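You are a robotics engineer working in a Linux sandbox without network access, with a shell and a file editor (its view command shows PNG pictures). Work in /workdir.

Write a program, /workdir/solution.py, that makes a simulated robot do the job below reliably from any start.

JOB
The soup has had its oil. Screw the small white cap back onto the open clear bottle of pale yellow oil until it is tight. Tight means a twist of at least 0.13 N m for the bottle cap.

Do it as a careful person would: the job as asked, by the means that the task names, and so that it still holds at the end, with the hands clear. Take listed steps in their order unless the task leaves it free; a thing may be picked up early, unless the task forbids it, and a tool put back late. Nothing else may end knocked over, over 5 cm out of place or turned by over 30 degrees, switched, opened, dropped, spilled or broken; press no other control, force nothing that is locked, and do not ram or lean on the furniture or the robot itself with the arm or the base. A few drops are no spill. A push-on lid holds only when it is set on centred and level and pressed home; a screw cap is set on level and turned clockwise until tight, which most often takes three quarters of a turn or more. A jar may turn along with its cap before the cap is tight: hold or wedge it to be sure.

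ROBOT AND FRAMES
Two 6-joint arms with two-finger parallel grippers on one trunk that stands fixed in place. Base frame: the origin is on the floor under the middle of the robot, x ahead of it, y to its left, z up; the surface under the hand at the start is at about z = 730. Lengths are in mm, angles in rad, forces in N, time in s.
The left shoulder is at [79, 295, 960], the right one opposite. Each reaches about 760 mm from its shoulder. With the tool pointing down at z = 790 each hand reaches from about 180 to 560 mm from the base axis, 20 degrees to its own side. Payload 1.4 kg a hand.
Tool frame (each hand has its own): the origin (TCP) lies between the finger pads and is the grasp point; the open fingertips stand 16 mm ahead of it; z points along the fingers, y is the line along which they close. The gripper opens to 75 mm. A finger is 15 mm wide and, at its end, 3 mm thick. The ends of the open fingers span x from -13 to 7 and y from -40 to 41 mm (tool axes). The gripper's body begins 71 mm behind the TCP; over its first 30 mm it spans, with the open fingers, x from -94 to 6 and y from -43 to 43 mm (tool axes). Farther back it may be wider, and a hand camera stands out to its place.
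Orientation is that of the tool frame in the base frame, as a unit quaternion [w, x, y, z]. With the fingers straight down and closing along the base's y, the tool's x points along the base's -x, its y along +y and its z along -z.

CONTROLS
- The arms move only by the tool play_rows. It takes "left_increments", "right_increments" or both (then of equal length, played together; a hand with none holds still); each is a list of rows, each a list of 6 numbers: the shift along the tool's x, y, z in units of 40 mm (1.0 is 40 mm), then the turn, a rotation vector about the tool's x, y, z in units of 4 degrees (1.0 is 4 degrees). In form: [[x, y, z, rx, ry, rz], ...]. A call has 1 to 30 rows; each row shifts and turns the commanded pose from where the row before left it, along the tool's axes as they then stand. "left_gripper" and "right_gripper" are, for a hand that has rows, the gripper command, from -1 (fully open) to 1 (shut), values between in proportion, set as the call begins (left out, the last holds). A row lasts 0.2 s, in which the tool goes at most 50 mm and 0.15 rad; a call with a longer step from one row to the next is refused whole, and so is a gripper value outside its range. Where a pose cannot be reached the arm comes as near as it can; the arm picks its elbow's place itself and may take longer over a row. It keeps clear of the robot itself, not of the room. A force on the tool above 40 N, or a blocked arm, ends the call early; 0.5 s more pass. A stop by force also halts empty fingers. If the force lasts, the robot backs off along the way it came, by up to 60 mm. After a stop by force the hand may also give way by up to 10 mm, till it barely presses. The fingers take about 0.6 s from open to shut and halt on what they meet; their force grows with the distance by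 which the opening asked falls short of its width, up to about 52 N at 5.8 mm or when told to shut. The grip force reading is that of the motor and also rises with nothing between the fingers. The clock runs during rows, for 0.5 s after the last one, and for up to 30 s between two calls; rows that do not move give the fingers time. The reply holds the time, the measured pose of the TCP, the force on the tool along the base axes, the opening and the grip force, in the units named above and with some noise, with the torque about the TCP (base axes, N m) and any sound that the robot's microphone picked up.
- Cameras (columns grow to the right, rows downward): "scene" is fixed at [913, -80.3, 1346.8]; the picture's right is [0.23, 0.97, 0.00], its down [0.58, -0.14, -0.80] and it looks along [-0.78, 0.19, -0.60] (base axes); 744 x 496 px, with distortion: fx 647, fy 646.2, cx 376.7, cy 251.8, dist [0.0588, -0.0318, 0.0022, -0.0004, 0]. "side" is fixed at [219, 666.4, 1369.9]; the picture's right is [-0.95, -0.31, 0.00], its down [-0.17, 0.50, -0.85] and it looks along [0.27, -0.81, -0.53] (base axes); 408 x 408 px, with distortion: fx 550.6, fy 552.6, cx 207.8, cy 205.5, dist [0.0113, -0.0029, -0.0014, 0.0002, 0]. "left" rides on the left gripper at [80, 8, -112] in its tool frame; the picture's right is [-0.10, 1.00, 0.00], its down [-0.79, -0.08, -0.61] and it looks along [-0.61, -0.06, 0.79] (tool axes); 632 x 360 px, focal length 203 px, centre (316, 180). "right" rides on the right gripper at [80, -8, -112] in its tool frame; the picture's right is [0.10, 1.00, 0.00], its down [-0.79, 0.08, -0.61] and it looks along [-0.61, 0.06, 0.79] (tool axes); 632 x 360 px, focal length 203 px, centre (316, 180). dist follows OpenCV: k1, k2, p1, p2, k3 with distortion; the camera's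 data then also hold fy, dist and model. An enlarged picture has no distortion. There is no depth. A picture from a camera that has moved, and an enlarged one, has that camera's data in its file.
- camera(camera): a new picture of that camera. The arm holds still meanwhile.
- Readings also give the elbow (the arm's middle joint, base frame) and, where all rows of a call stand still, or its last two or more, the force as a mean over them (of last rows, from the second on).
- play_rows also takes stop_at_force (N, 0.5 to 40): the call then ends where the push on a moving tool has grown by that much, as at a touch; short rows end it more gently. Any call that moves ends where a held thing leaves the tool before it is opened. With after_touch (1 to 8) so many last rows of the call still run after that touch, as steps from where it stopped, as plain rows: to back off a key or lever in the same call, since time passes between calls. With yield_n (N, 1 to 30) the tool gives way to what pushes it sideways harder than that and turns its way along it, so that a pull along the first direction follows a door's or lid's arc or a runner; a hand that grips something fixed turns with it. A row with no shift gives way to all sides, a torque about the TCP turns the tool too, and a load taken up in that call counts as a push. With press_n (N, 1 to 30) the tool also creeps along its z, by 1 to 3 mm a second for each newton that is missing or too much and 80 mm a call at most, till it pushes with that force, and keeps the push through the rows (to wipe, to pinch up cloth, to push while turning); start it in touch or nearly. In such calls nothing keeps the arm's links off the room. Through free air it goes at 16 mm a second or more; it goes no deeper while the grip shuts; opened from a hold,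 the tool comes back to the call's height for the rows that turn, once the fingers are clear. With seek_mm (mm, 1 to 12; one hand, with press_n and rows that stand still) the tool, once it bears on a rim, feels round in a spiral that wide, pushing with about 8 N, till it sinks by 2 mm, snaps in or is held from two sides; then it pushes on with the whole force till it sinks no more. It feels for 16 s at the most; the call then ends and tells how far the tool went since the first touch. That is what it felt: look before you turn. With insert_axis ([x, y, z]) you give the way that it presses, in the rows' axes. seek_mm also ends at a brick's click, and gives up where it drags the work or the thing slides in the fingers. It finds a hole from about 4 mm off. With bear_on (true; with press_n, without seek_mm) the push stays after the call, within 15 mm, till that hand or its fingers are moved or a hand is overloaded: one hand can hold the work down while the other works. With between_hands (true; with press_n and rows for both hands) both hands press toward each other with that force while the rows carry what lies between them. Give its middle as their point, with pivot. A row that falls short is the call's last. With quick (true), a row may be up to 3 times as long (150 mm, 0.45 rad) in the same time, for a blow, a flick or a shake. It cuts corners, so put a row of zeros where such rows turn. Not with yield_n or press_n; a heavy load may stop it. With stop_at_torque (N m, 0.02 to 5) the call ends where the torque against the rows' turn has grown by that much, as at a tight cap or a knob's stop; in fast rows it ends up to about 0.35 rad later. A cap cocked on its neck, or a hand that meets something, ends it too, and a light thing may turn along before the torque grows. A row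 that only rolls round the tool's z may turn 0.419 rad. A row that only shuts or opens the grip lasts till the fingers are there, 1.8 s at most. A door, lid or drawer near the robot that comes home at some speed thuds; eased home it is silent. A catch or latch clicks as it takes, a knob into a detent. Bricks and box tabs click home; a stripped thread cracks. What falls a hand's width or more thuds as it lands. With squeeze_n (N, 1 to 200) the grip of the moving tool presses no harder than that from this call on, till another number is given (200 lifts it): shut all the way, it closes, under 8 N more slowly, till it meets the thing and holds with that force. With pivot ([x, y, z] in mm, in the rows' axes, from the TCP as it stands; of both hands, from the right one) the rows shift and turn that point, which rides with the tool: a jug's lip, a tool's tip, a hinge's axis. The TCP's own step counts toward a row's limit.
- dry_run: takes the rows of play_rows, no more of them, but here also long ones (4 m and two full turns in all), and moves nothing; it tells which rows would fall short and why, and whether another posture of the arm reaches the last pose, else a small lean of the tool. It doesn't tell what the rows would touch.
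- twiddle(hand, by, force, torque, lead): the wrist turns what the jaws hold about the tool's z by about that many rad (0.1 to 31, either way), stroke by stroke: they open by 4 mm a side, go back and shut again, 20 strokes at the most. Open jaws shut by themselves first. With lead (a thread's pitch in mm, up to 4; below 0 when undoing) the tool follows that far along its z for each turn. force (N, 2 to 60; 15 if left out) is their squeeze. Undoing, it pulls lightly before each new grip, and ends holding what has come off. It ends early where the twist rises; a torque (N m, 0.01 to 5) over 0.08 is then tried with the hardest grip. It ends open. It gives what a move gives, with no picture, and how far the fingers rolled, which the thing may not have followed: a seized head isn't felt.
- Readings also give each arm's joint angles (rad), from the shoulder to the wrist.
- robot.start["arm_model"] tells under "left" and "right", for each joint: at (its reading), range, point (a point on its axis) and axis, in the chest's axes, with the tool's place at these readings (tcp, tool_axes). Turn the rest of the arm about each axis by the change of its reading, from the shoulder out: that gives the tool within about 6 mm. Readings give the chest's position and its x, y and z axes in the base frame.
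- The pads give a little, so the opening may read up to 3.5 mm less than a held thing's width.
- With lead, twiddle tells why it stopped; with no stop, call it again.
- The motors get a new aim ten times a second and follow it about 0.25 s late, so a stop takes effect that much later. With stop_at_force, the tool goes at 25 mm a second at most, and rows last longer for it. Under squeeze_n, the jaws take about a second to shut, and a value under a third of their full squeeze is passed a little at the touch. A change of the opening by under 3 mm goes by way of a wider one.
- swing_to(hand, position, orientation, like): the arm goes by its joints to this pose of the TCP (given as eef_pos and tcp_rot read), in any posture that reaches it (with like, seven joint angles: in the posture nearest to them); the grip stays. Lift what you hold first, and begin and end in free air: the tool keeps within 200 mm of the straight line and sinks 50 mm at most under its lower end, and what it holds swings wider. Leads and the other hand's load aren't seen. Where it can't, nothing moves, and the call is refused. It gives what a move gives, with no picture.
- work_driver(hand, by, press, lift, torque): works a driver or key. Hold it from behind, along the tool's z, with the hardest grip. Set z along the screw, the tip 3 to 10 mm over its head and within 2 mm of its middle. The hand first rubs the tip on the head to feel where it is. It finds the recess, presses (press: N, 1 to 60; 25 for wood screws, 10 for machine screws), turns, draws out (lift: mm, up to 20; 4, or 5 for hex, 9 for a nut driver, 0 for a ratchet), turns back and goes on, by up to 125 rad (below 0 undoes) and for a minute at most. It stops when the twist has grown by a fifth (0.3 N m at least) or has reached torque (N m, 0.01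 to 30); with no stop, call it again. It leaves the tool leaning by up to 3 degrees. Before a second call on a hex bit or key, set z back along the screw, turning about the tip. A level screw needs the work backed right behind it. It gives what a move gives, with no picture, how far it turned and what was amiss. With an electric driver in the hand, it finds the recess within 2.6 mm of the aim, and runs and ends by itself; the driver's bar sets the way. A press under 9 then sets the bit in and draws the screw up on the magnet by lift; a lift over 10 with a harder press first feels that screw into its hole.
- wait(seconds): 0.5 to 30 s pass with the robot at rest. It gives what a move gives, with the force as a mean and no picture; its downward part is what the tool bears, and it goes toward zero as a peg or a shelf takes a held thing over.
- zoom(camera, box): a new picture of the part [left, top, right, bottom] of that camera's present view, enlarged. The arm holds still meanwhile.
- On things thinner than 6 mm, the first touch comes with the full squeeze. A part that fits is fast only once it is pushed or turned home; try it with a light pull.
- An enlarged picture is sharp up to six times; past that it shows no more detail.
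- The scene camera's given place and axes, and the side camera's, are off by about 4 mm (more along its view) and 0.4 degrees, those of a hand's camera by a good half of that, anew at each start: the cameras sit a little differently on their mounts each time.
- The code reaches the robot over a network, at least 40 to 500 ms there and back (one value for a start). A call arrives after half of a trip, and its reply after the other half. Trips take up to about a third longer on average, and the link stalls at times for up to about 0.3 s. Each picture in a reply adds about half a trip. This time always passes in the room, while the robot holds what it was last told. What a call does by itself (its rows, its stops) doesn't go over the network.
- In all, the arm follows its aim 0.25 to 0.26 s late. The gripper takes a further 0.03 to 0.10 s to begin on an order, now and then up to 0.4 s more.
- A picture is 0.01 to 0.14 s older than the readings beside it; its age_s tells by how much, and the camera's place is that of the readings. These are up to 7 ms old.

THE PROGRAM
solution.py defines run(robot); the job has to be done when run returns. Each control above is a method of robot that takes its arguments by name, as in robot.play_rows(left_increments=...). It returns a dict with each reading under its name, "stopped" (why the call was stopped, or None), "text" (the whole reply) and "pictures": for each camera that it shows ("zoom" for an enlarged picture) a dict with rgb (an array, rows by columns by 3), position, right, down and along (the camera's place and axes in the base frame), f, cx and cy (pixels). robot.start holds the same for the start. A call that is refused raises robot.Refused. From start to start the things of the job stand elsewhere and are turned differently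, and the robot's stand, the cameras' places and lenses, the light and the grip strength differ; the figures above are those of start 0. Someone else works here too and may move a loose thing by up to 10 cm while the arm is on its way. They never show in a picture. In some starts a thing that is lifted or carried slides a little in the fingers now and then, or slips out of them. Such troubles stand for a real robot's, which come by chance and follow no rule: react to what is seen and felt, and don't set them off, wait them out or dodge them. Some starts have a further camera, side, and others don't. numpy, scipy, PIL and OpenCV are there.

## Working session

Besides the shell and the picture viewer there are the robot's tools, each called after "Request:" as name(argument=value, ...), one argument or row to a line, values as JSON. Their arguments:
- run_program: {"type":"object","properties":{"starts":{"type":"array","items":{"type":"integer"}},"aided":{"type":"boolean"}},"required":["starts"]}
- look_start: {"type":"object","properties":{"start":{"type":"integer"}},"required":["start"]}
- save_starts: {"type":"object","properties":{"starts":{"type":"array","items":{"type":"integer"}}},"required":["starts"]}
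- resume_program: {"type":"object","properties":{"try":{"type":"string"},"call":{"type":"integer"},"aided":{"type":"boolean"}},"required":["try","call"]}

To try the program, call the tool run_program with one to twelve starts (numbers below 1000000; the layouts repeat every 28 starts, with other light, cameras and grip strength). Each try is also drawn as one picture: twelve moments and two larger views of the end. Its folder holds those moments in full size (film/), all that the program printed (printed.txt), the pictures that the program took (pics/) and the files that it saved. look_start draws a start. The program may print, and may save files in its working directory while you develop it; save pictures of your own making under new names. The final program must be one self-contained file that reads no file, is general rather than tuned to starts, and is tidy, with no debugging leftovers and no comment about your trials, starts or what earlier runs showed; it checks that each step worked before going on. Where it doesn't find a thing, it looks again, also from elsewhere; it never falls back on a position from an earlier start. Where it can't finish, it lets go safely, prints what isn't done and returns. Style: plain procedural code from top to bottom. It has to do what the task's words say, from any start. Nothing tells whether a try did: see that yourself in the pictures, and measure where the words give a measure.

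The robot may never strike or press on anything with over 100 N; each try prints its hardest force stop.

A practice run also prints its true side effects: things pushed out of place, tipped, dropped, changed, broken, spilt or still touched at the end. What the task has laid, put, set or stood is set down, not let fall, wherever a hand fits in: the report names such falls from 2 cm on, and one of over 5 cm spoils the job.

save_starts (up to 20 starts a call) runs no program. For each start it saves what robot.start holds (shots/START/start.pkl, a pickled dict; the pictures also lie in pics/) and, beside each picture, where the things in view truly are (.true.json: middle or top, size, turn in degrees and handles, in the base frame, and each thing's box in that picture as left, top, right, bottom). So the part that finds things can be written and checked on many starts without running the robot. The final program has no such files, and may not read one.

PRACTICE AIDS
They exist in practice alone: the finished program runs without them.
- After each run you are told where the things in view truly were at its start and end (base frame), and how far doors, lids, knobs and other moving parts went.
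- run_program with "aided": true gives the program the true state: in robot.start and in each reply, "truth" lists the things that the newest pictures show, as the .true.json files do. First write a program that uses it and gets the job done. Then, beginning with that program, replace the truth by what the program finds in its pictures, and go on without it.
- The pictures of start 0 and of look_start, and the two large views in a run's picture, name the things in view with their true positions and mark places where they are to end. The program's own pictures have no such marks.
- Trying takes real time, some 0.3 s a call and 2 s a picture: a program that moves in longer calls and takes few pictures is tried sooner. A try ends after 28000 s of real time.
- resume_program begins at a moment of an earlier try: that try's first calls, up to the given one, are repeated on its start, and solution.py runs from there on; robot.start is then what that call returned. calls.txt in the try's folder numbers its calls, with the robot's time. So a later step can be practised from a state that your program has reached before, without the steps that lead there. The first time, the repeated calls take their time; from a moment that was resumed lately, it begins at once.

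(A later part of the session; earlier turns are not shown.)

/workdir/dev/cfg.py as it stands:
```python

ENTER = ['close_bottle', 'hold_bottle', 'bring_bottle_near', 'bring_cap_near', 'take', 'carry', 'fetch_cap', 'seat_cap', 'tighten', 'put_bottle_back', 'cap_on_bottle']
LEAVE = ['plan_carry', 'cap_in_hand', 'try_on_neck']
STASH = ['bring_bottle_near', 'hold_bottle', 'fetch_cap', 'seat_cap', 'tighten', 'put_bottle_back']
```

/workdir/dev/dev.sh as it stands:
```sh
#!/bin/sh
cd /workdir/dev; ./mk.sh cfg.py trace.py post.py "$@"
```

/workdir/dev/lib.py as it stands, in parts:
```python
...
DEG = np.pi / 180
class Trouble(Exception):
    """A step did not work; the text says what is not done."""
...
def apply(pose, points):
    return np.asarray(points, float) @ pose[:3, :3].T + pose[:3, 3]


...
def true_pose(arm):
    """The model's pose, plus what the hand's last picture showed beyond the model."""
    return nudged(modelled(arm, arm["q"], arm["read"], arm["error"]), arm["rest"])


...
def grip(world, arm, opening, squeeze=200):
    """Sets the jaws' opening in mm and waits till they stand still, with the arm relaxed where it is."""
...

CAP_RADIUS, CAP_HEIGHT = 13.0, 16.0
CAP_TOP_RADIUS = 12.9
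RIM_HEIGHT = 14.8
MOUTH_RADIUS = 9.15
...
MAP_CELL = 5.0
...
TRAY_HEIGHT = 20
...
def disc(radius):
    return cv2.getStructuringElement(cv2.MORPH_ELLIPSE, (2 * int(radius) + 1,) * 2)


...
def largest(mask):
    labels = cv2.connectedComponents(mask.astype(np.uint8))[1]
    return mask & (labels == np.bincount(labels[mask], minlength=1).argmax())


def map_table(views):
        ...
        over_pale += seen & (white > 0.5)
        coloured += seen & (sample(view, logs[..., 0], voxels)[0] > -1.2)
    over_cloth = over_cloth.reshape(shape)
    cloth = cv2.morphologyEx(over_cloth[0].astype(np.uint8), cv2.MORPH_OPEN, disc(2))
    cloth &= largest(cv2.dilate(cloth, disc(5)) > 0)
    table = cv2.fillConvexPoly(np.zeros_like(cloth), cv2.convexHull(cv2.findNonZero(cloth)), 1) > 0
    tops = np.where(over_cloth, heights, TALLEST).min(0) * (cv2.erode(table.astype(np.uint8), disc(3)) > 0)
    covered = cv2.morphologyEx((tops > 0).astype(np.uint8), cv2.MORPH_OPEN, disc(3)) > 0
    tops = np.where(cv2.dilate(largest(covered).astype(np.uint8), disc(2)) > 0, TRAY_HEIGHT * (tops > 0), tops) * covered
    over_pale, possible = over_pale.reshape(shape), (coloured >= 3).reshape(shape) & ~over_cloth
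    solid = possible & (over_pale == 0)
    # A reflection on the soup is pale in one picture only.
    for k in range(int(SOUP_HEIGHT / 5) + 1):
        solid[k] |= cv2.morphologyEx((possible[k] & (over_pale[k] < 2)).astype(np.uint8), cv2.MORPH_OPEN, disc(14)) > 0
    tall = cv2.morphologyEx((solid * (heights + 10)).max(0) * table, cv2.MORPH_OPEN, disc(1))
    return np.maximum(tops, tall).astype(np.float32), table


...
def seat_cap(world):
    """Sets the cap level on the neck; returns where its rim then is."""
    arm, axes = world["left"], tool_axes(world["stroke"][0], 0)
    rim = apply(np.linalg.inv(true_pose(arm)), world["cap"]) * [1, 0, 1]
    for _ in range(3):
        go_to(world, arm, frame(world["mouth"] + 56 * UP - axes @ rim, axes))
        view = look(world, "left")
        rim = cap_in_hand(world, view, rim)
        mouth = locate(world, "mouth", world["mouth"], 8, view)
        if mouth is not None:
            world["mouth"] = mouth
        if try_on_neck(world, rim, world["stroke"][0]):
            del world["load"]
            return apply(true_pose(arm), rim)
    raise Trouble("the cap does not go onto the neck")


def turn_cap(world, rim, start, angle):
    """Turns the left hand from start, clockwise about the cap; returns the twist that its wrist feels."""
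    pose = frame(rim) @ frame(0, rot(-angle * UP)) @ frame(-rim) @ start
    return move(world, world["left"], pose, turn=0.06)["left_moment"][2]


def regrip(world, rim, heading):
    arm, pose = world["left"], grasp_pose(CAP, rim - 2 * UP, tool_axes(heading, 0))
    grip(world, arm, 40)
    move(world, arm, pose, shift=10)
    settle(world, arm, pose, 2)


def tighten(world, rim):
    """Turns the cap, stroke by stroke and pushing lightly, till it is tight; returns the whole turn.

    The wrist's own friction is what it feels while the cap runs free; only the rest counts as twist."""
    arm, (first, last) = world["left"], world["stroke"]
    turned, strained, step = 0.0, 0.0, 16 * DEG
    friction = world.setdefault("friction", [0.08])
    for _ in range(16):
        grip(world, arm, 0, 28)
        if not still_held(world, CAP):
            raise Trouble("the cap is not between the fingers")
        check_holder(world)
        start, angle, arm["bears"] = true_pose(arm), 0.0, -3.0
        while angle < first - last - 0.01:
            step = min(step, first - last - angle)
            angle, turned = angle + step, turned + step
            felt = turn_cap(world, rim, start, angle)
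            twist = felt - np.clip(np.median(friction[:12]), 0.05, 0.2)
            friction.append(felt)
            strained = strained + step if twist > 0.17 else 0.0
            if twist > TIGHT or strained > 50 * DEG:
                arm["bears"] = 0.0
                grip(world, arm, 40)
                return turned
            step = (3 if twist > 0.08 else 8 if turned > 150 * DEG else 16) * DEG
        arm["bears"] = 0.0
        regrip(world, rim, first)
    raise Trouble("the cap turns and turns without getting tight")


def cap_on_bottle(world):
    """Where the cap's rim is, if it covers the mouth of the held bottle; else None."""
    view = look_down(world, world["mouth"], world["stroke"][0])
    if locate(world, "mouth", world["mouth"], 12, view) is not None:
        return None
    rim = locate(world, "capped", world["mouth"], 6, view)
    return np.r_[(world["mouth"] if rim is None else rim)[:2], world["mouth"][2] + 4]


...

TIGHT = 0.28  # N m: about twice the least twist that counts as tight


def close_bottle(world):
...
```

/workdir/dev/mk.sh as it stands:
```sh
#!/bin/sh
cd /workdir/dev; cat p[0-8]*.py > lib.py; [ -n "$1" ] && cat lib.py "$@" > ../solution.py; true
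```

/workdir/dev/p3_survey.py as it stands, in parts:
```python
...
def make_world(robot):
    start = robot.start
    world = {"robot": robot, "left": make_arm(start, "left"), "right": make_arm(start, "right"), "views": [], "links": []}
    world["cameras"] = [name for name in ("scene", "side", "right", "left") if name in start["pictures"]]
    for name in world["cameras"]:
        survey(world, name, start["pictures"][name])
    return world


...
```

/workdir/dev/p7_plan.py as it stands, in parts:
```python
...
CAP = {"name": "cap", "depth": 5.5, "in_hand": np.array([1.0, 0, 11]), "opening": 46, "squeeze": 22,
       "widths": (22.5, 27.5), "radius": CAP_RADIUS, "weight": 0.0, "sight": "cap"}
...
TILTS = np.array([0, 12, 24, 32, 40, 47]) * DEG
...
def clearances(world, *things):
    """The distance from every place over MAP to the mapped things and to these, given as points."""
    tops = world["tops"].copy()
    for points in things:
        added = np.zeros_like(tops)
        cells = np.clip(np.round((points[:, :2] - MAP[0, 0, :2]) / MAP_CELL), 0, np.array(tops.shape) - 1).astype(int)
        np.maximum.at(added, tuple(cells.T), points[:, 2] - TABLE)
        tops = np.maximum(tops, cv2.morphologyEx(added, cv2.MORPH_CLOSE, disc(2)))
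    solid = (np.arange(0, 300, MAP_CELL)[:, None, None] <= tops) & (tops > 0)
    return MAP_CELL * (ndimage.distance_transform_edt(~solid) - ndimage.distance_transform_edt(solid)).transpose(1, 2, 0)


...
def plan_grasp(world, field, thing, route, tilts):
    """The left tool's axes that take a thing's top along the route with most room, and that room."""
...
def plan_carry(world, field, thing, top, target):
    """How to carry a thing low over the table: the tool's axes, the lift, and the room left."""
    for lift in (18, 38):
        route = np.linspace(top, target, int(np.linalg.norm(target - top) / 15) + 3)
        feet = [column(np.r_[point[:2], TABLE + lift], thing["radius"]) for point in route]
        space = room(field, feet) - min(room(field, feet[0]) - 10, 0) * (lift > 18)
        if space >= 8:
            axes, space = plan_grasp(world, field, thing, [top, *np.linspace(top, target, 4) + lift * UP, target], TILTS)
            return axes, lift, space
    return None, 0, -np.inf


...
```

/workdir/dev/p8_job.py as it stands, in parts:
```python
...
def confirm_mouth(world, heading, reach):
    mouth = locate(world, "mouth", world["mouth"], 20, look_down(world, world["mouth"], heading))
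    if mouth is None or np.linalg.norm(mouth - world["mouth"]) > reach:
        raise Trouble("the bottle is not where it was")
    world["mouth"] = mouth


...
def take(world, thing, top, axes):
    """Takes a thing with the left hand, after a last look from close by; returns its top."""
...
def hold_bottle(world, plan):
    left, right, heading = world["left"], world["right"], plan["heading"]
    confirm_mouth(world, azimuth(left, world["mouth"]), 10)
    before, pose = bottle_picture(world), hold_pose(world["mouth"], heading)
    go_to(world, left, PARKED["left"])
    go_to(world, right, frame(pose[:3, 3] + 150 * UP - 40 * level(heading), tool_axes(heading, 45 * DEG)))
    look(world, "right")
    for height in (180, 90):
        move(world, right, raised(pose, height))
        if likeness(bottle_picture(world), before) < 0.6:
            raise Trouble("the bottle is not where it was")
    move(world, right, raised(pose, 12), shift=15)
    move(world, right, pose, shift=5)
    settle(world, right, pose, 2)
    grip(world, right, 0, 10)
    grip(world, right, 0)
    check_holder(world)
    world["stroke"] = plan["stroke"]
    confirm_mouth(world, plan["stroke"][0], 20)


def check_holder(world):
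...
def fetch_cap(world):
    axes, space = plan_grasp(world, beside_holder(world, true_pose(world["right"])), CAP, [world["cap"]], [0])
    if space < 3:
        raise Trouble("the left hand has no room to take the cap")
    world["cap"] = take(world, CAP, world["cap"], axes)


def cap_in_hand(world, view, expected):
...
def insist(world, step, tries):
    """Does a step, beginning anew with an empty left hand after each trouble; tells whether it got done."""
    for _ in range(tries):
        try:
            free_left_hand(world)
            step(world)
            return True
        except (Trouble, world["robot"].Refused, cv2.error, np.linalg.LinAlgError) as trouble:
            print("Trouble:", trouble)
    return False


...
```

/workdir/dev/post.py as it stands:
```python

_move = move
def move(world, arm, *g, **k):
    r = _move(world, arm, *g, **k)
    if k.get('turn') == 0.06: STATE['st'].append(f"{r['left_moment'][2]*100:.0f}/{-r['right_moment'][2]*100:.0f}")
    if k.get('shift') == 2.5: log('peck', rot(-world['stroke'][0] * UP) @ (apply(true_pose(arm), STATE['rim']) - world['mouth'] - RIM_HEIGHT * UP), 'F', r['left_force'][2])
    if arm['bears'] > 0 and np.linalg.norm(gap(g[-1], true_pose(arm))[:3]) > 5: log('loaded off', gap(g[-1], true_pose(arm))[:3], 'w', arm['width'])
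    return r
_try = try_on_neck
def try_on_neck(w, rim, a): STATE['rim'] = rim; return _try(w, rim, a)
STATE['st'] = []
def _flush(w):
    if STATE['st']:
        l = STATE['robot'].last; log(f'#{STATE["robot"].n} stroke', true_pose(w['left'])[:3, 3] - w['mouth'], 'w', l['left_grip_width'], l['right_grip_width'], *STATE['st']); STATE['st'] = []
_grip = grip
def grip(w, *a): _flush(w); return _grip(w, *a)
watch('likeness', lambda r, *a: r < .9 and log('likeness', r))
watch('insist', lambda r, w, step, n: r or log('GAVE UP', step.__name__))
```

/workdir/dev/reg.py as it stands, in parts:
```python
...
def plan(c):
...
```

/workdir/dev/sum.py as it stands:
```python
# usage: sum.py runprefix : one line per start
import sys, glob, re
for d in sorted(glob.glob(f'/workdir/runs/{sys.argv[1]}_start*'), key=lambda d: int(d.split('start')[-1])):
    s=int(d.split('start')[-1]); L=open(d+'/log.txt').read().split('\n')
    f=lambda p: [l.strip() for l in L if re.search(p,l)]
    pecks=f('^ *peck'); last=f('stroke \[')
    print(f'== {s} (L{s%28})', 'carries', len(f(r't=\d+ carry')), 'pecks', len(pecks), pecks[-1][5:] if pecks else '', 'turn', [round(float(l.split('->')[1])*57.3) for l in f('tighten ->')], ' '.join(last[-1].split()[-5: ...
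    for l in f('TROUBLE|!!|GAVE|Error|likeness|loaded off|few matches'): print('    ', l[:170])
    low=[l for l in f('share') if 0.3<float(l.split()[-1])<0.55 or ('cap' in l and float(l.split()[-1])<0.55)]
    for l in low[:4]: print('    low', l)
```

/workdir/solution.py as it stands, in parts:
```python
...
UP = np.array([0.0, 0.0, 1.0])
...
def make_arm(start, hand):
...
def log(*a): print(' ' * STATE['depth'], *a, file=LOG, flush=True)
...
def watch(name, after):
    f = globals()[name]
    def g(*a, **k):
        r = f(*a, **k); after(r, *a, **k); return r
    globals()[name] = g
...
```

View /workdir/v/a.png

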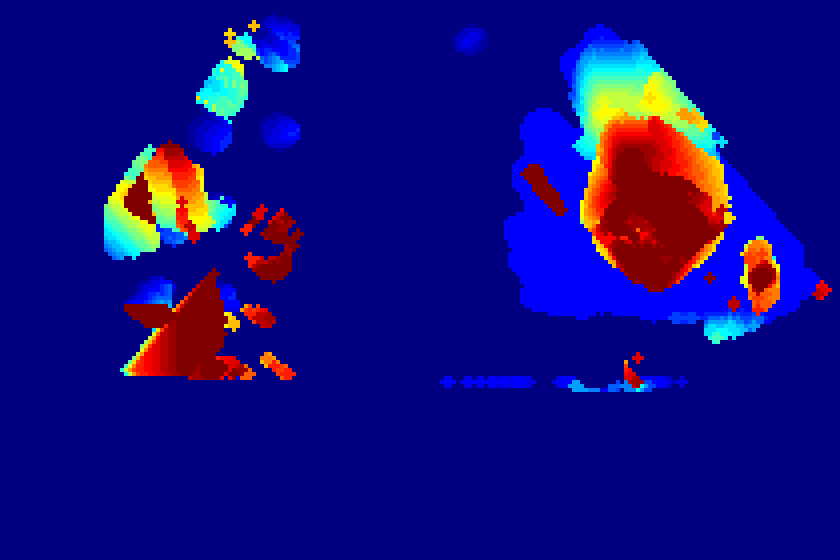

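```bash
cd /workdir/dev; cp lib.py lib_032.bak; python3 - <<'EOF'
import re
def sub(f, a, b):
    s = open(f).read(); assert s.count(a) == 1, (f, a, s.count(a)); open(f, 'w').write(s.replace(a, b))
sub('p6_find.py', '''    tall = cv2.morphologyEx((solid * (heights + 10)).max(0) * table, cv2.MORPH_OPEN, disc(1))
''', '''    footing = table & (cv2.dilate(covered.astype(np.uint8), disc(30 / MAP_CELL)) > 0)
    tall = cv2.morphologyEx((solid * (heights + 10)).max(0) * footing, cv2.MORPH_OPEN, disc(1))
''')
sub('p6_find.py', '''    tops = np.where(cv2.dilate(largest(covered).astype(np.uint8), disc(2)) > 0, TRAY_HEIGHT * (tops > 0), tops) * covered
''', '''    tray = cv2.dilate(largest(covered).astype(np.uint8), disc(2)) > 0
    tops = np.where(tray, TRAY_HEIGHT * (tops > 0), tops) * covered
''')
sub('p5_see.py', 'CAP_RADIUS, CAP_HEIGHT = 13.0, 16.0\nCAP_TOP_RADIUS = 12.9\n', 'CAP_RADIUS, CAP_TOP_RADIUS = 13.0, 12.9\n')
sub('p8_job.py', '''            del world["load"]
            return apply(true_pose(arm), rim)
''', '''            world.update({"seated": world.pop("load"), "turned": 0.0})
            return apply(true_pose(arm), rim)
''')
sub('p8_job.py', '''till it is tight; returns the whole turn.''', '''till it is tight.''')
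sub('p8_job.py', '''    turned, strained, step = 0.0, 0.0, 16 * DEG
''', '''    strained, step = 0.0, 16 * DEG
''')
sub('p8_job.py', '''            angle, turned = angle + step, turned + step
''', '''            angle, world["turned"] = angle + step, world["turned"] + step
''')
sub('p8_job.py', '''                return turned
            step = (3 if twist > 0.08 else 8 if turned > 150 * DEG else 16) * DEG
''', '''                return
            step = (3 if twist > 0.08 else 8 if world["turned"] > 150 * DEG else 16) * DEG
''')
sub('p8_job.py', '''def cap_on_bottle(world):
''', '''def unscrew(world, rim):
    """Turns the cap back by more than it has been turned on; it is then the left hand's load again."""
    arm, (first, last) = world["left"], world["stroke"]
    for _ in range(int((world["turned"] + 30 * DEG) / (first - last)) + 1):
        regrip(world, rim, last)
        grip(world, arm, 0, 28)
        turn_cap(world, rim, true_pose(arm), last - first)
    world["load"] = world["seated"]


def cap_on_bottle(world):
''')
sub('p8_job.py', '''    tighten(world, rim)
    top = cap_on_bottle(world)
''', '''    tighten(world, rim)
    if world["turned"] < LEAST_TURN and "unscrewed" not in world:
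        world["unscrewed"] = True
        unscrew(world, rim)
        raise Trouble("the cap binds too soon, so it may be cocked")
    top = cap_on_bottle(world)
''')
sub('p8_job.py', '''TIGHT = 0.28  # N m: about twice the least twist that counts as tight
''', '''TIGHT = 0.28  # N m: about twice the least twist that counts as tight
LEAST_TURN = 160 * DEG
''')
EOF
./mk.sh; awk 'length>120{print FILENAME": "FNR": "length}' p[0-8]*.py; python3 -m pyflakes lib.py 2>&1 | head; grep -n "turned" lib.py
```

```text
p3_survey.py: 175: 122
p7_plan.py: 27: 121
p7_plan.py: 65: 121
python3.13: No module named pyflakes
40:    """The pose shifted by step[:3] and turned about its own origin by step[3:], in base axes."""
1207:            world.update({"seated": world.pop("load"), "turned": 0.0})
1240:            angle, world["turned"] = angle + step, world["turned"] + step
1249:            step = (3 if twist > 0.08 else 8 if world["turned"] > 150 * DEG else 16) * DEG
1256:    """Turns the cap back by more than it has been turned on; it is then the left hand's load again."""
1258:    for _ in range(int((world["turned"] + 30 * DEG) / (first - last)) + 1):
1293:    if world["turned"] < LEAST_TURN and "unscrewed" not in world:
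```

```bash
cd /workdir/dev; python3 - <<'EOF'
def sub(f, a, b):
    s = open(f).read(); assert s.count(a) == 1, (f, a, s.count(a)); open(f, 'w').write(s.replace(a, b))
sub('p8_job.py', '''            world.update({"seated": world.pop("load"), "turned": 0.0})
''', '''            del world["load"]
''')
sub('p8_job.py', '''    world["stroke"] = plan["stroke"]
    confirm_mouth(world, plan["stroke"][0], 20)
''', '''    confirm_mouth(world, plan["stroke"][0], 20)
    world.update(stroke=plan["stroke"], turned=0.0)
''')
sub('p8_job.py', '''    world["cap"] = take(world, CAP, world["cap"], axes)
''', '''    world["cap"] = take(world, CAP, world["cap"], axes)
    world["cap as load"] = world["load"]
''')
sub('p8_job.py', 'world["load"] = world["seated"]', 'world["load"] = world["cap as load"]')
sub('p8_job.py', 'cv2.error, np.linalg.LinAlgError)', 'cv2.error, ValueError)')
sub('p3_survey.py', '''    world = {"robot": robot, "left": make_arm(start, "left"), "right": make_arm(start, "right"), "views": [], "links": []}
''', '''    world = {"robot": robot, "views": [], "links": []}
    world.update(left=make_arm(start, "left"), right=make_arm(start, "right"))
''')
sub('p7_plan.py', '''    return MAP_CELL * (ndimage.distance_transform_edt(~solid) - ndimage.distance_transform_edt(solid)).transpose(1, 2, 0)
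''', '''    distance = ndimage.distance_transform_edt(~solid) - ndimage.distance_transform_edt(solid)
    return MAP_CELL * distance.transpose(1, 2, 0)
''')
sub('p7_plan.py', '''            axes, space = plan_grasp(world, field, thing, [top, *np.linspace(top, target, 4) + lift * UP, target], TILTS)
''', '''            stations = [top, *np.linspace(top, target, 4) + lift * UP, target]
            axes, space = plan_grasp(world, field, thing, stations, TILTS)
''')
sub('post.py', "watch('insist'", "watch('tighten', lambda r, w, rim: log('tighten ->', round(w['turned'], 2)))\nwatch('insist'")
EOF
cat > e17.py <<'EOF'


LEAST_TURN = 500 * DEG
EOF
./dev.sh e17.py; awk 'length>120{print FILENAME": "FNR": "length}' p[0-8]*.py; python3 -c "import ast;ast.parse(open('/workdir/solution.py').read())"
```

```text
(no output)
```

Request:
run_program(
  starts=[24,53],
)

```text
start 24: the program ran to its end; ended at 606 s after 339 calls; force stops 0; side effects: none; picture: runs/035_start24/film.png
truly, at the start (base frame, mm): almond oil bottle middle [366.0, 61.0, 802.0], turned 53.0 degrees; marrow piece middle [461.0, -141.0, 825.0], turned 90.0 degrees; green pepper piece middle [489.0, -102.0, 824.0], turned 90.0 degrees; tomato piece middle [484.0, -144.0, 821.0], turned 90.0 degrees; onion piece middle [504.0, -86.0, 825.0], turned 90.0 degrees; cabbage piece middle [505.0, -74.0, 825.0], turned 90.0 degrees; bottle cap middle [453.0, -255.0, 867.0], turned 87.0 degrees; marrow piece middle [500.0, -123.0, 823.0], turned 90.0 degrees; cabbage piece middle [518.0, -100.0, 825.0], turned 90.0 degrees; onion piece middle [521.0, -55.0, 823.0], turned 90.0 degrees; green pepper piece middle [520.0, -114.0, 825.0], turned 90.0 degrees; marrow piece middle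 [498.0, -181.0, 824.0], turned 90.0 degrees; onion piece middle [528.0, -80.0, 823.0], turned 90.0 degrees; marrow piece middle [536.0, -110.0, 825.0], turned 90.0 degrees; tomato piece middle [528.0, -142.0, 820.0], turned 90.0 degrees; onion piece middle [526.0, -178.0, 823.0], turned 90.0 degrees
truly, at the end (base frame, mm): almond oil bottle middle [363.0, 62.0, 802.0], turned 55.0 degrees; bottle cap middle [363.0, 62.0, 870.0], turned 4.0 degrees; salt shaker middle [410.0, 420.0, 774.0], turned 100.0 degrees; cabbage piece middle [505.0, -74.0, 825.0], turned 90.0 degrees; onion piece middle [521.0, -55.0, 823.0], turned 90.0 degrees; onion piece middle [504.0, -86.0, 825.0], turned 90.0 degrees; green pepper piece middle [489.0, -102.0, 824.0], turned 90.0 degrees; onion piece middle [528.0, -80.0, 823.0], turned 90.0 degrees; marrow piece middle [461.0, -141.0, 825.0], turned 90.0 degrees; cabbage piece middle [518.0, -100.0, 825.0], turned 90.0 degrees; marrow piece middle [558.0, -42.0, 825.0], turned 90.0 degrees; marrow piece middle [500.0, -123.0, 823.0], turned 90.0 degrees; green pepper piece middle [520.0, -114.0, 825.0], turned 90.0 degrees; pumpkin piece middle [556.0, -62.0, 822.0], turned 90.0 degrees; pepper shaker middle [400.0, 500.0, 774.0], turned 70.0 degrees; tomato piece middle [484.0, -144.0, 821.0], turned 90.0 degrees
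Trouble: the cap binds too soon, so it may be cocked
The cap is on and tight.

start 53: the program ran to its end; ended at 695 s after 350 calls; force stops 0; side effects: none; picture: runs/035_start53/film.png
truly, at the start (base frame, mm): almond oil bottle middle [469.0, -35.0, 805.0], turned 141.0 degrees; green pepper piece middle [489.0, -152.0, 824.0], turned 90.0 degrees; tomato piece middle [484.0, -194.0, 821.0], turned 90.0 degrees; marrow piece middle [500.0, -173.0, 823.0], turned 90.0 degrees; bottle cap middle [453.0, -305.0, 867.0], turned 87.0 degrees; marrow piece middle [498.0, -231.0, 824.0], turned 90.0 degrees; tomato piece middle [528.0, -192.0, 820.0], turned 90.0 degrees; tomato piece middle [551.0, -140.0, 822.0], turned 90.0 degrees; onion piece middle [526.0, -228.0, 823.0], turned 90.0 degrees; pumpkin piece middle [556.0, -112.0, 822.0], turned 90.0 degrees; olive oil bottle middle [453.0, -305.0, 804.0], turned 87.0 degrees; tomato piece middle [567.0, -197.0, 824.0], turned 90.0 degrees; glass serving bowl middle [543.0, -172.0, 786.0], turned 90.0 degrees; marrow piece middle [550.0, -246.0, 822.0], turned 90.0 degrees; tomato piece middle [586.0, -172.0, 821.0], turned 90.0 degrees; marrow piece middle [593.0, -140.0, 823.0], turned 90.0 degrees
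truly, at the end (base frame, mm): almond oil bottle middle [469.0, -28.0, 805.0], turned 141.0 degrees; bottle cap middle [453.0, -305.0, 867.0], turned 87.0 degrees; salt shaker middle [410.0, 370.0, 774.0], turned 100.0 degrees; olive oil bottle middle [453.0, -305.0, 804.0], turned 87.0 degrees; pepper shaker middle [400.0, 450.0, 774.0], turned 70.0 degrees; marrow piece middle [498.0, -231.0, 824.0], turned 90.0 degrees; tomato piece middle [484.0, -194.0, 821.0], turned 90.0 degrees; onion piece middle [526.0, -228.0, 823.0], turned 90.0 degrees; marrow piece middle [500.0, -173.0, 823.0], turned 90.0 degrees; marrow piece middle [550.0, -246.0, 822.0], turned 90.0 degrees; green pepper piece middle [489.0, -152.0, 824.0], turned 90.0 degrees; tomato piece middle [528.0, -192.0, 820.0], turned 90.0 degrees; soup bowl middle [565.0, 425.0, 758.0], turned 160.0 degrees; tomato piece middle [567.0, -197.0, 824.0], turned 90.0 degrees; marrow piece middle [588.0, -239.0, 823.0], turned 90.0 degrees; steel ladle middle [505.0, -498.0, 742.0], turned -126.0 degrees
Trouble: the cap binds too soon, so it may be cocked
The cap is on and tight.
```

```bash
cd /workdir/dev; python3 sum.py 035 2>/dev/null; grep -A14 "tighten ->" ../runs/035_start53/log.txt | head -24 | cut -c1-170
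```

```text
== 24 (L24) carries 1 pecks 19 [  0.1   0.6 -12.3] F 7.0 turn [274, 274] 23/10 22/15 28/14 30/10 48/36 end 339 606.3 real 2119
     #197 TROUBLE in close_bottle the cap binds too soon, so it may be cocked
    low #73 cap [366.9  57.1 929.4] -> [-1.6 -0.6  0.5] share 0.43
    low #94 cap [367.4  60.6 927.6] -> [ 0.4  0.1 -0. ] share 0.53
    low #267 cap [365.2  59.5 926.1] -> [-2.2 -2.   0.2] share 0.43
== 53 (L25) carries 3 pecks 13 [  0.4   0.3 -12.5] F 6.1 turn [276, 276] 26/15 24/12 31/15 34/19 53/38 end 350 695.3 real 3258
     #182 TROUBLE in close_bottle the cap binds too soon, so it may be cocked
     loaded off [-3.9  2.9 -1.5] w 24.4
  tighten -> 4.82
  #159 stroke [-1.9  3.5  7.6] w 25.0 35.3 -9/-2
  #165 stroke [-2.5  3.   4.8] w 24.5 35.3 -10/-0
  #170 stroke [-1.3  5.9  8.2] w 24.3 35.3 -6/-4
  #176 stroke [-0.5  5.8  7.2] w 24.7 35.3 -7/-5
 #182 TROUBLE in close_bottle the cap binds too soon, so it may be cocked
 #187 stroke [  81.2   37.5 -126.1] w 24.4 35.3 -6/-3
 #189 t=375 close_bottle 
  #189 t=375 cap_on_bottle 
   #192 mouth [415.7  98.4 875. ] -> [-1.5  1.  -1. ] share 1.00
  #205 cap [494.  137.  744.8] -> [ 0.6  0.3 -0.2] share 0.96
  #208 mouth [414.  99. 875.] -> [-0.1  1.3 -0.9] share 1.00
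  #208 t=430 bring_bottle_near 
  bring_bottle_near -> heading=50.0 stroke=[70.6  0.6]
  #208 t=430 bring_cap_near  heading=50.0 stroke=[70.6  0.6]
--
  tighten -> 4.82
  #311 t=614 cap_on_bottle 
   #315 mouth [417.8  96.6 875. ] -> [-5.3 -3.8  0. ] share 0.17
   #316 cap [417.8  96.6 878. ] -> [-1.  -0.1 -0.6] share 0.82
  cap_on_bottle -> [416.7  96.5 877.8]
 #316 t=619 put_bottle_back 
  #324 cap [416.7  96.5 878. ] -> [-1.1  2.3 -0.9] share 0.93
  plan_carry  _ bottle [415.6  98.9 877.1] [470.9 -33.9 877.1] -> (<h-29 t24> 38 20)
```

View /workdir/runs/035_start53/film.png

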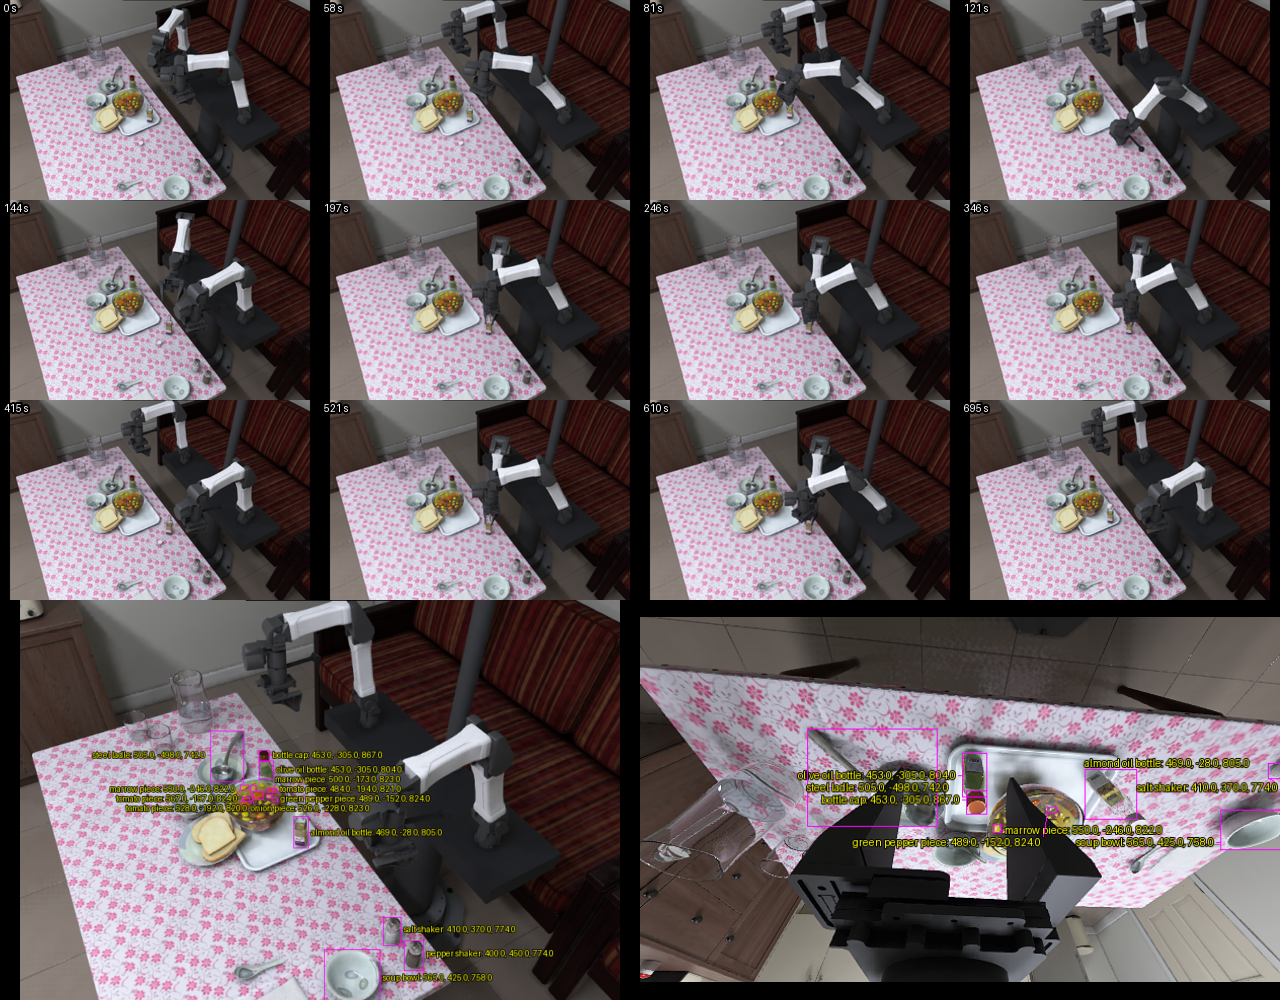

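```bash
cd /workdir/dev; ./dev.sh; python3 -c "
import random; random.seed(5)
print([28*random.randrange(20,30000)+l for l in (27,0,7,2,17,9,26,20,1,3,5,8)])"
```

```text
[572095, 234920, 681135, 329506, 730145, 634041, 772658, 679412, 598781, 486867, 27165, 771576]
```

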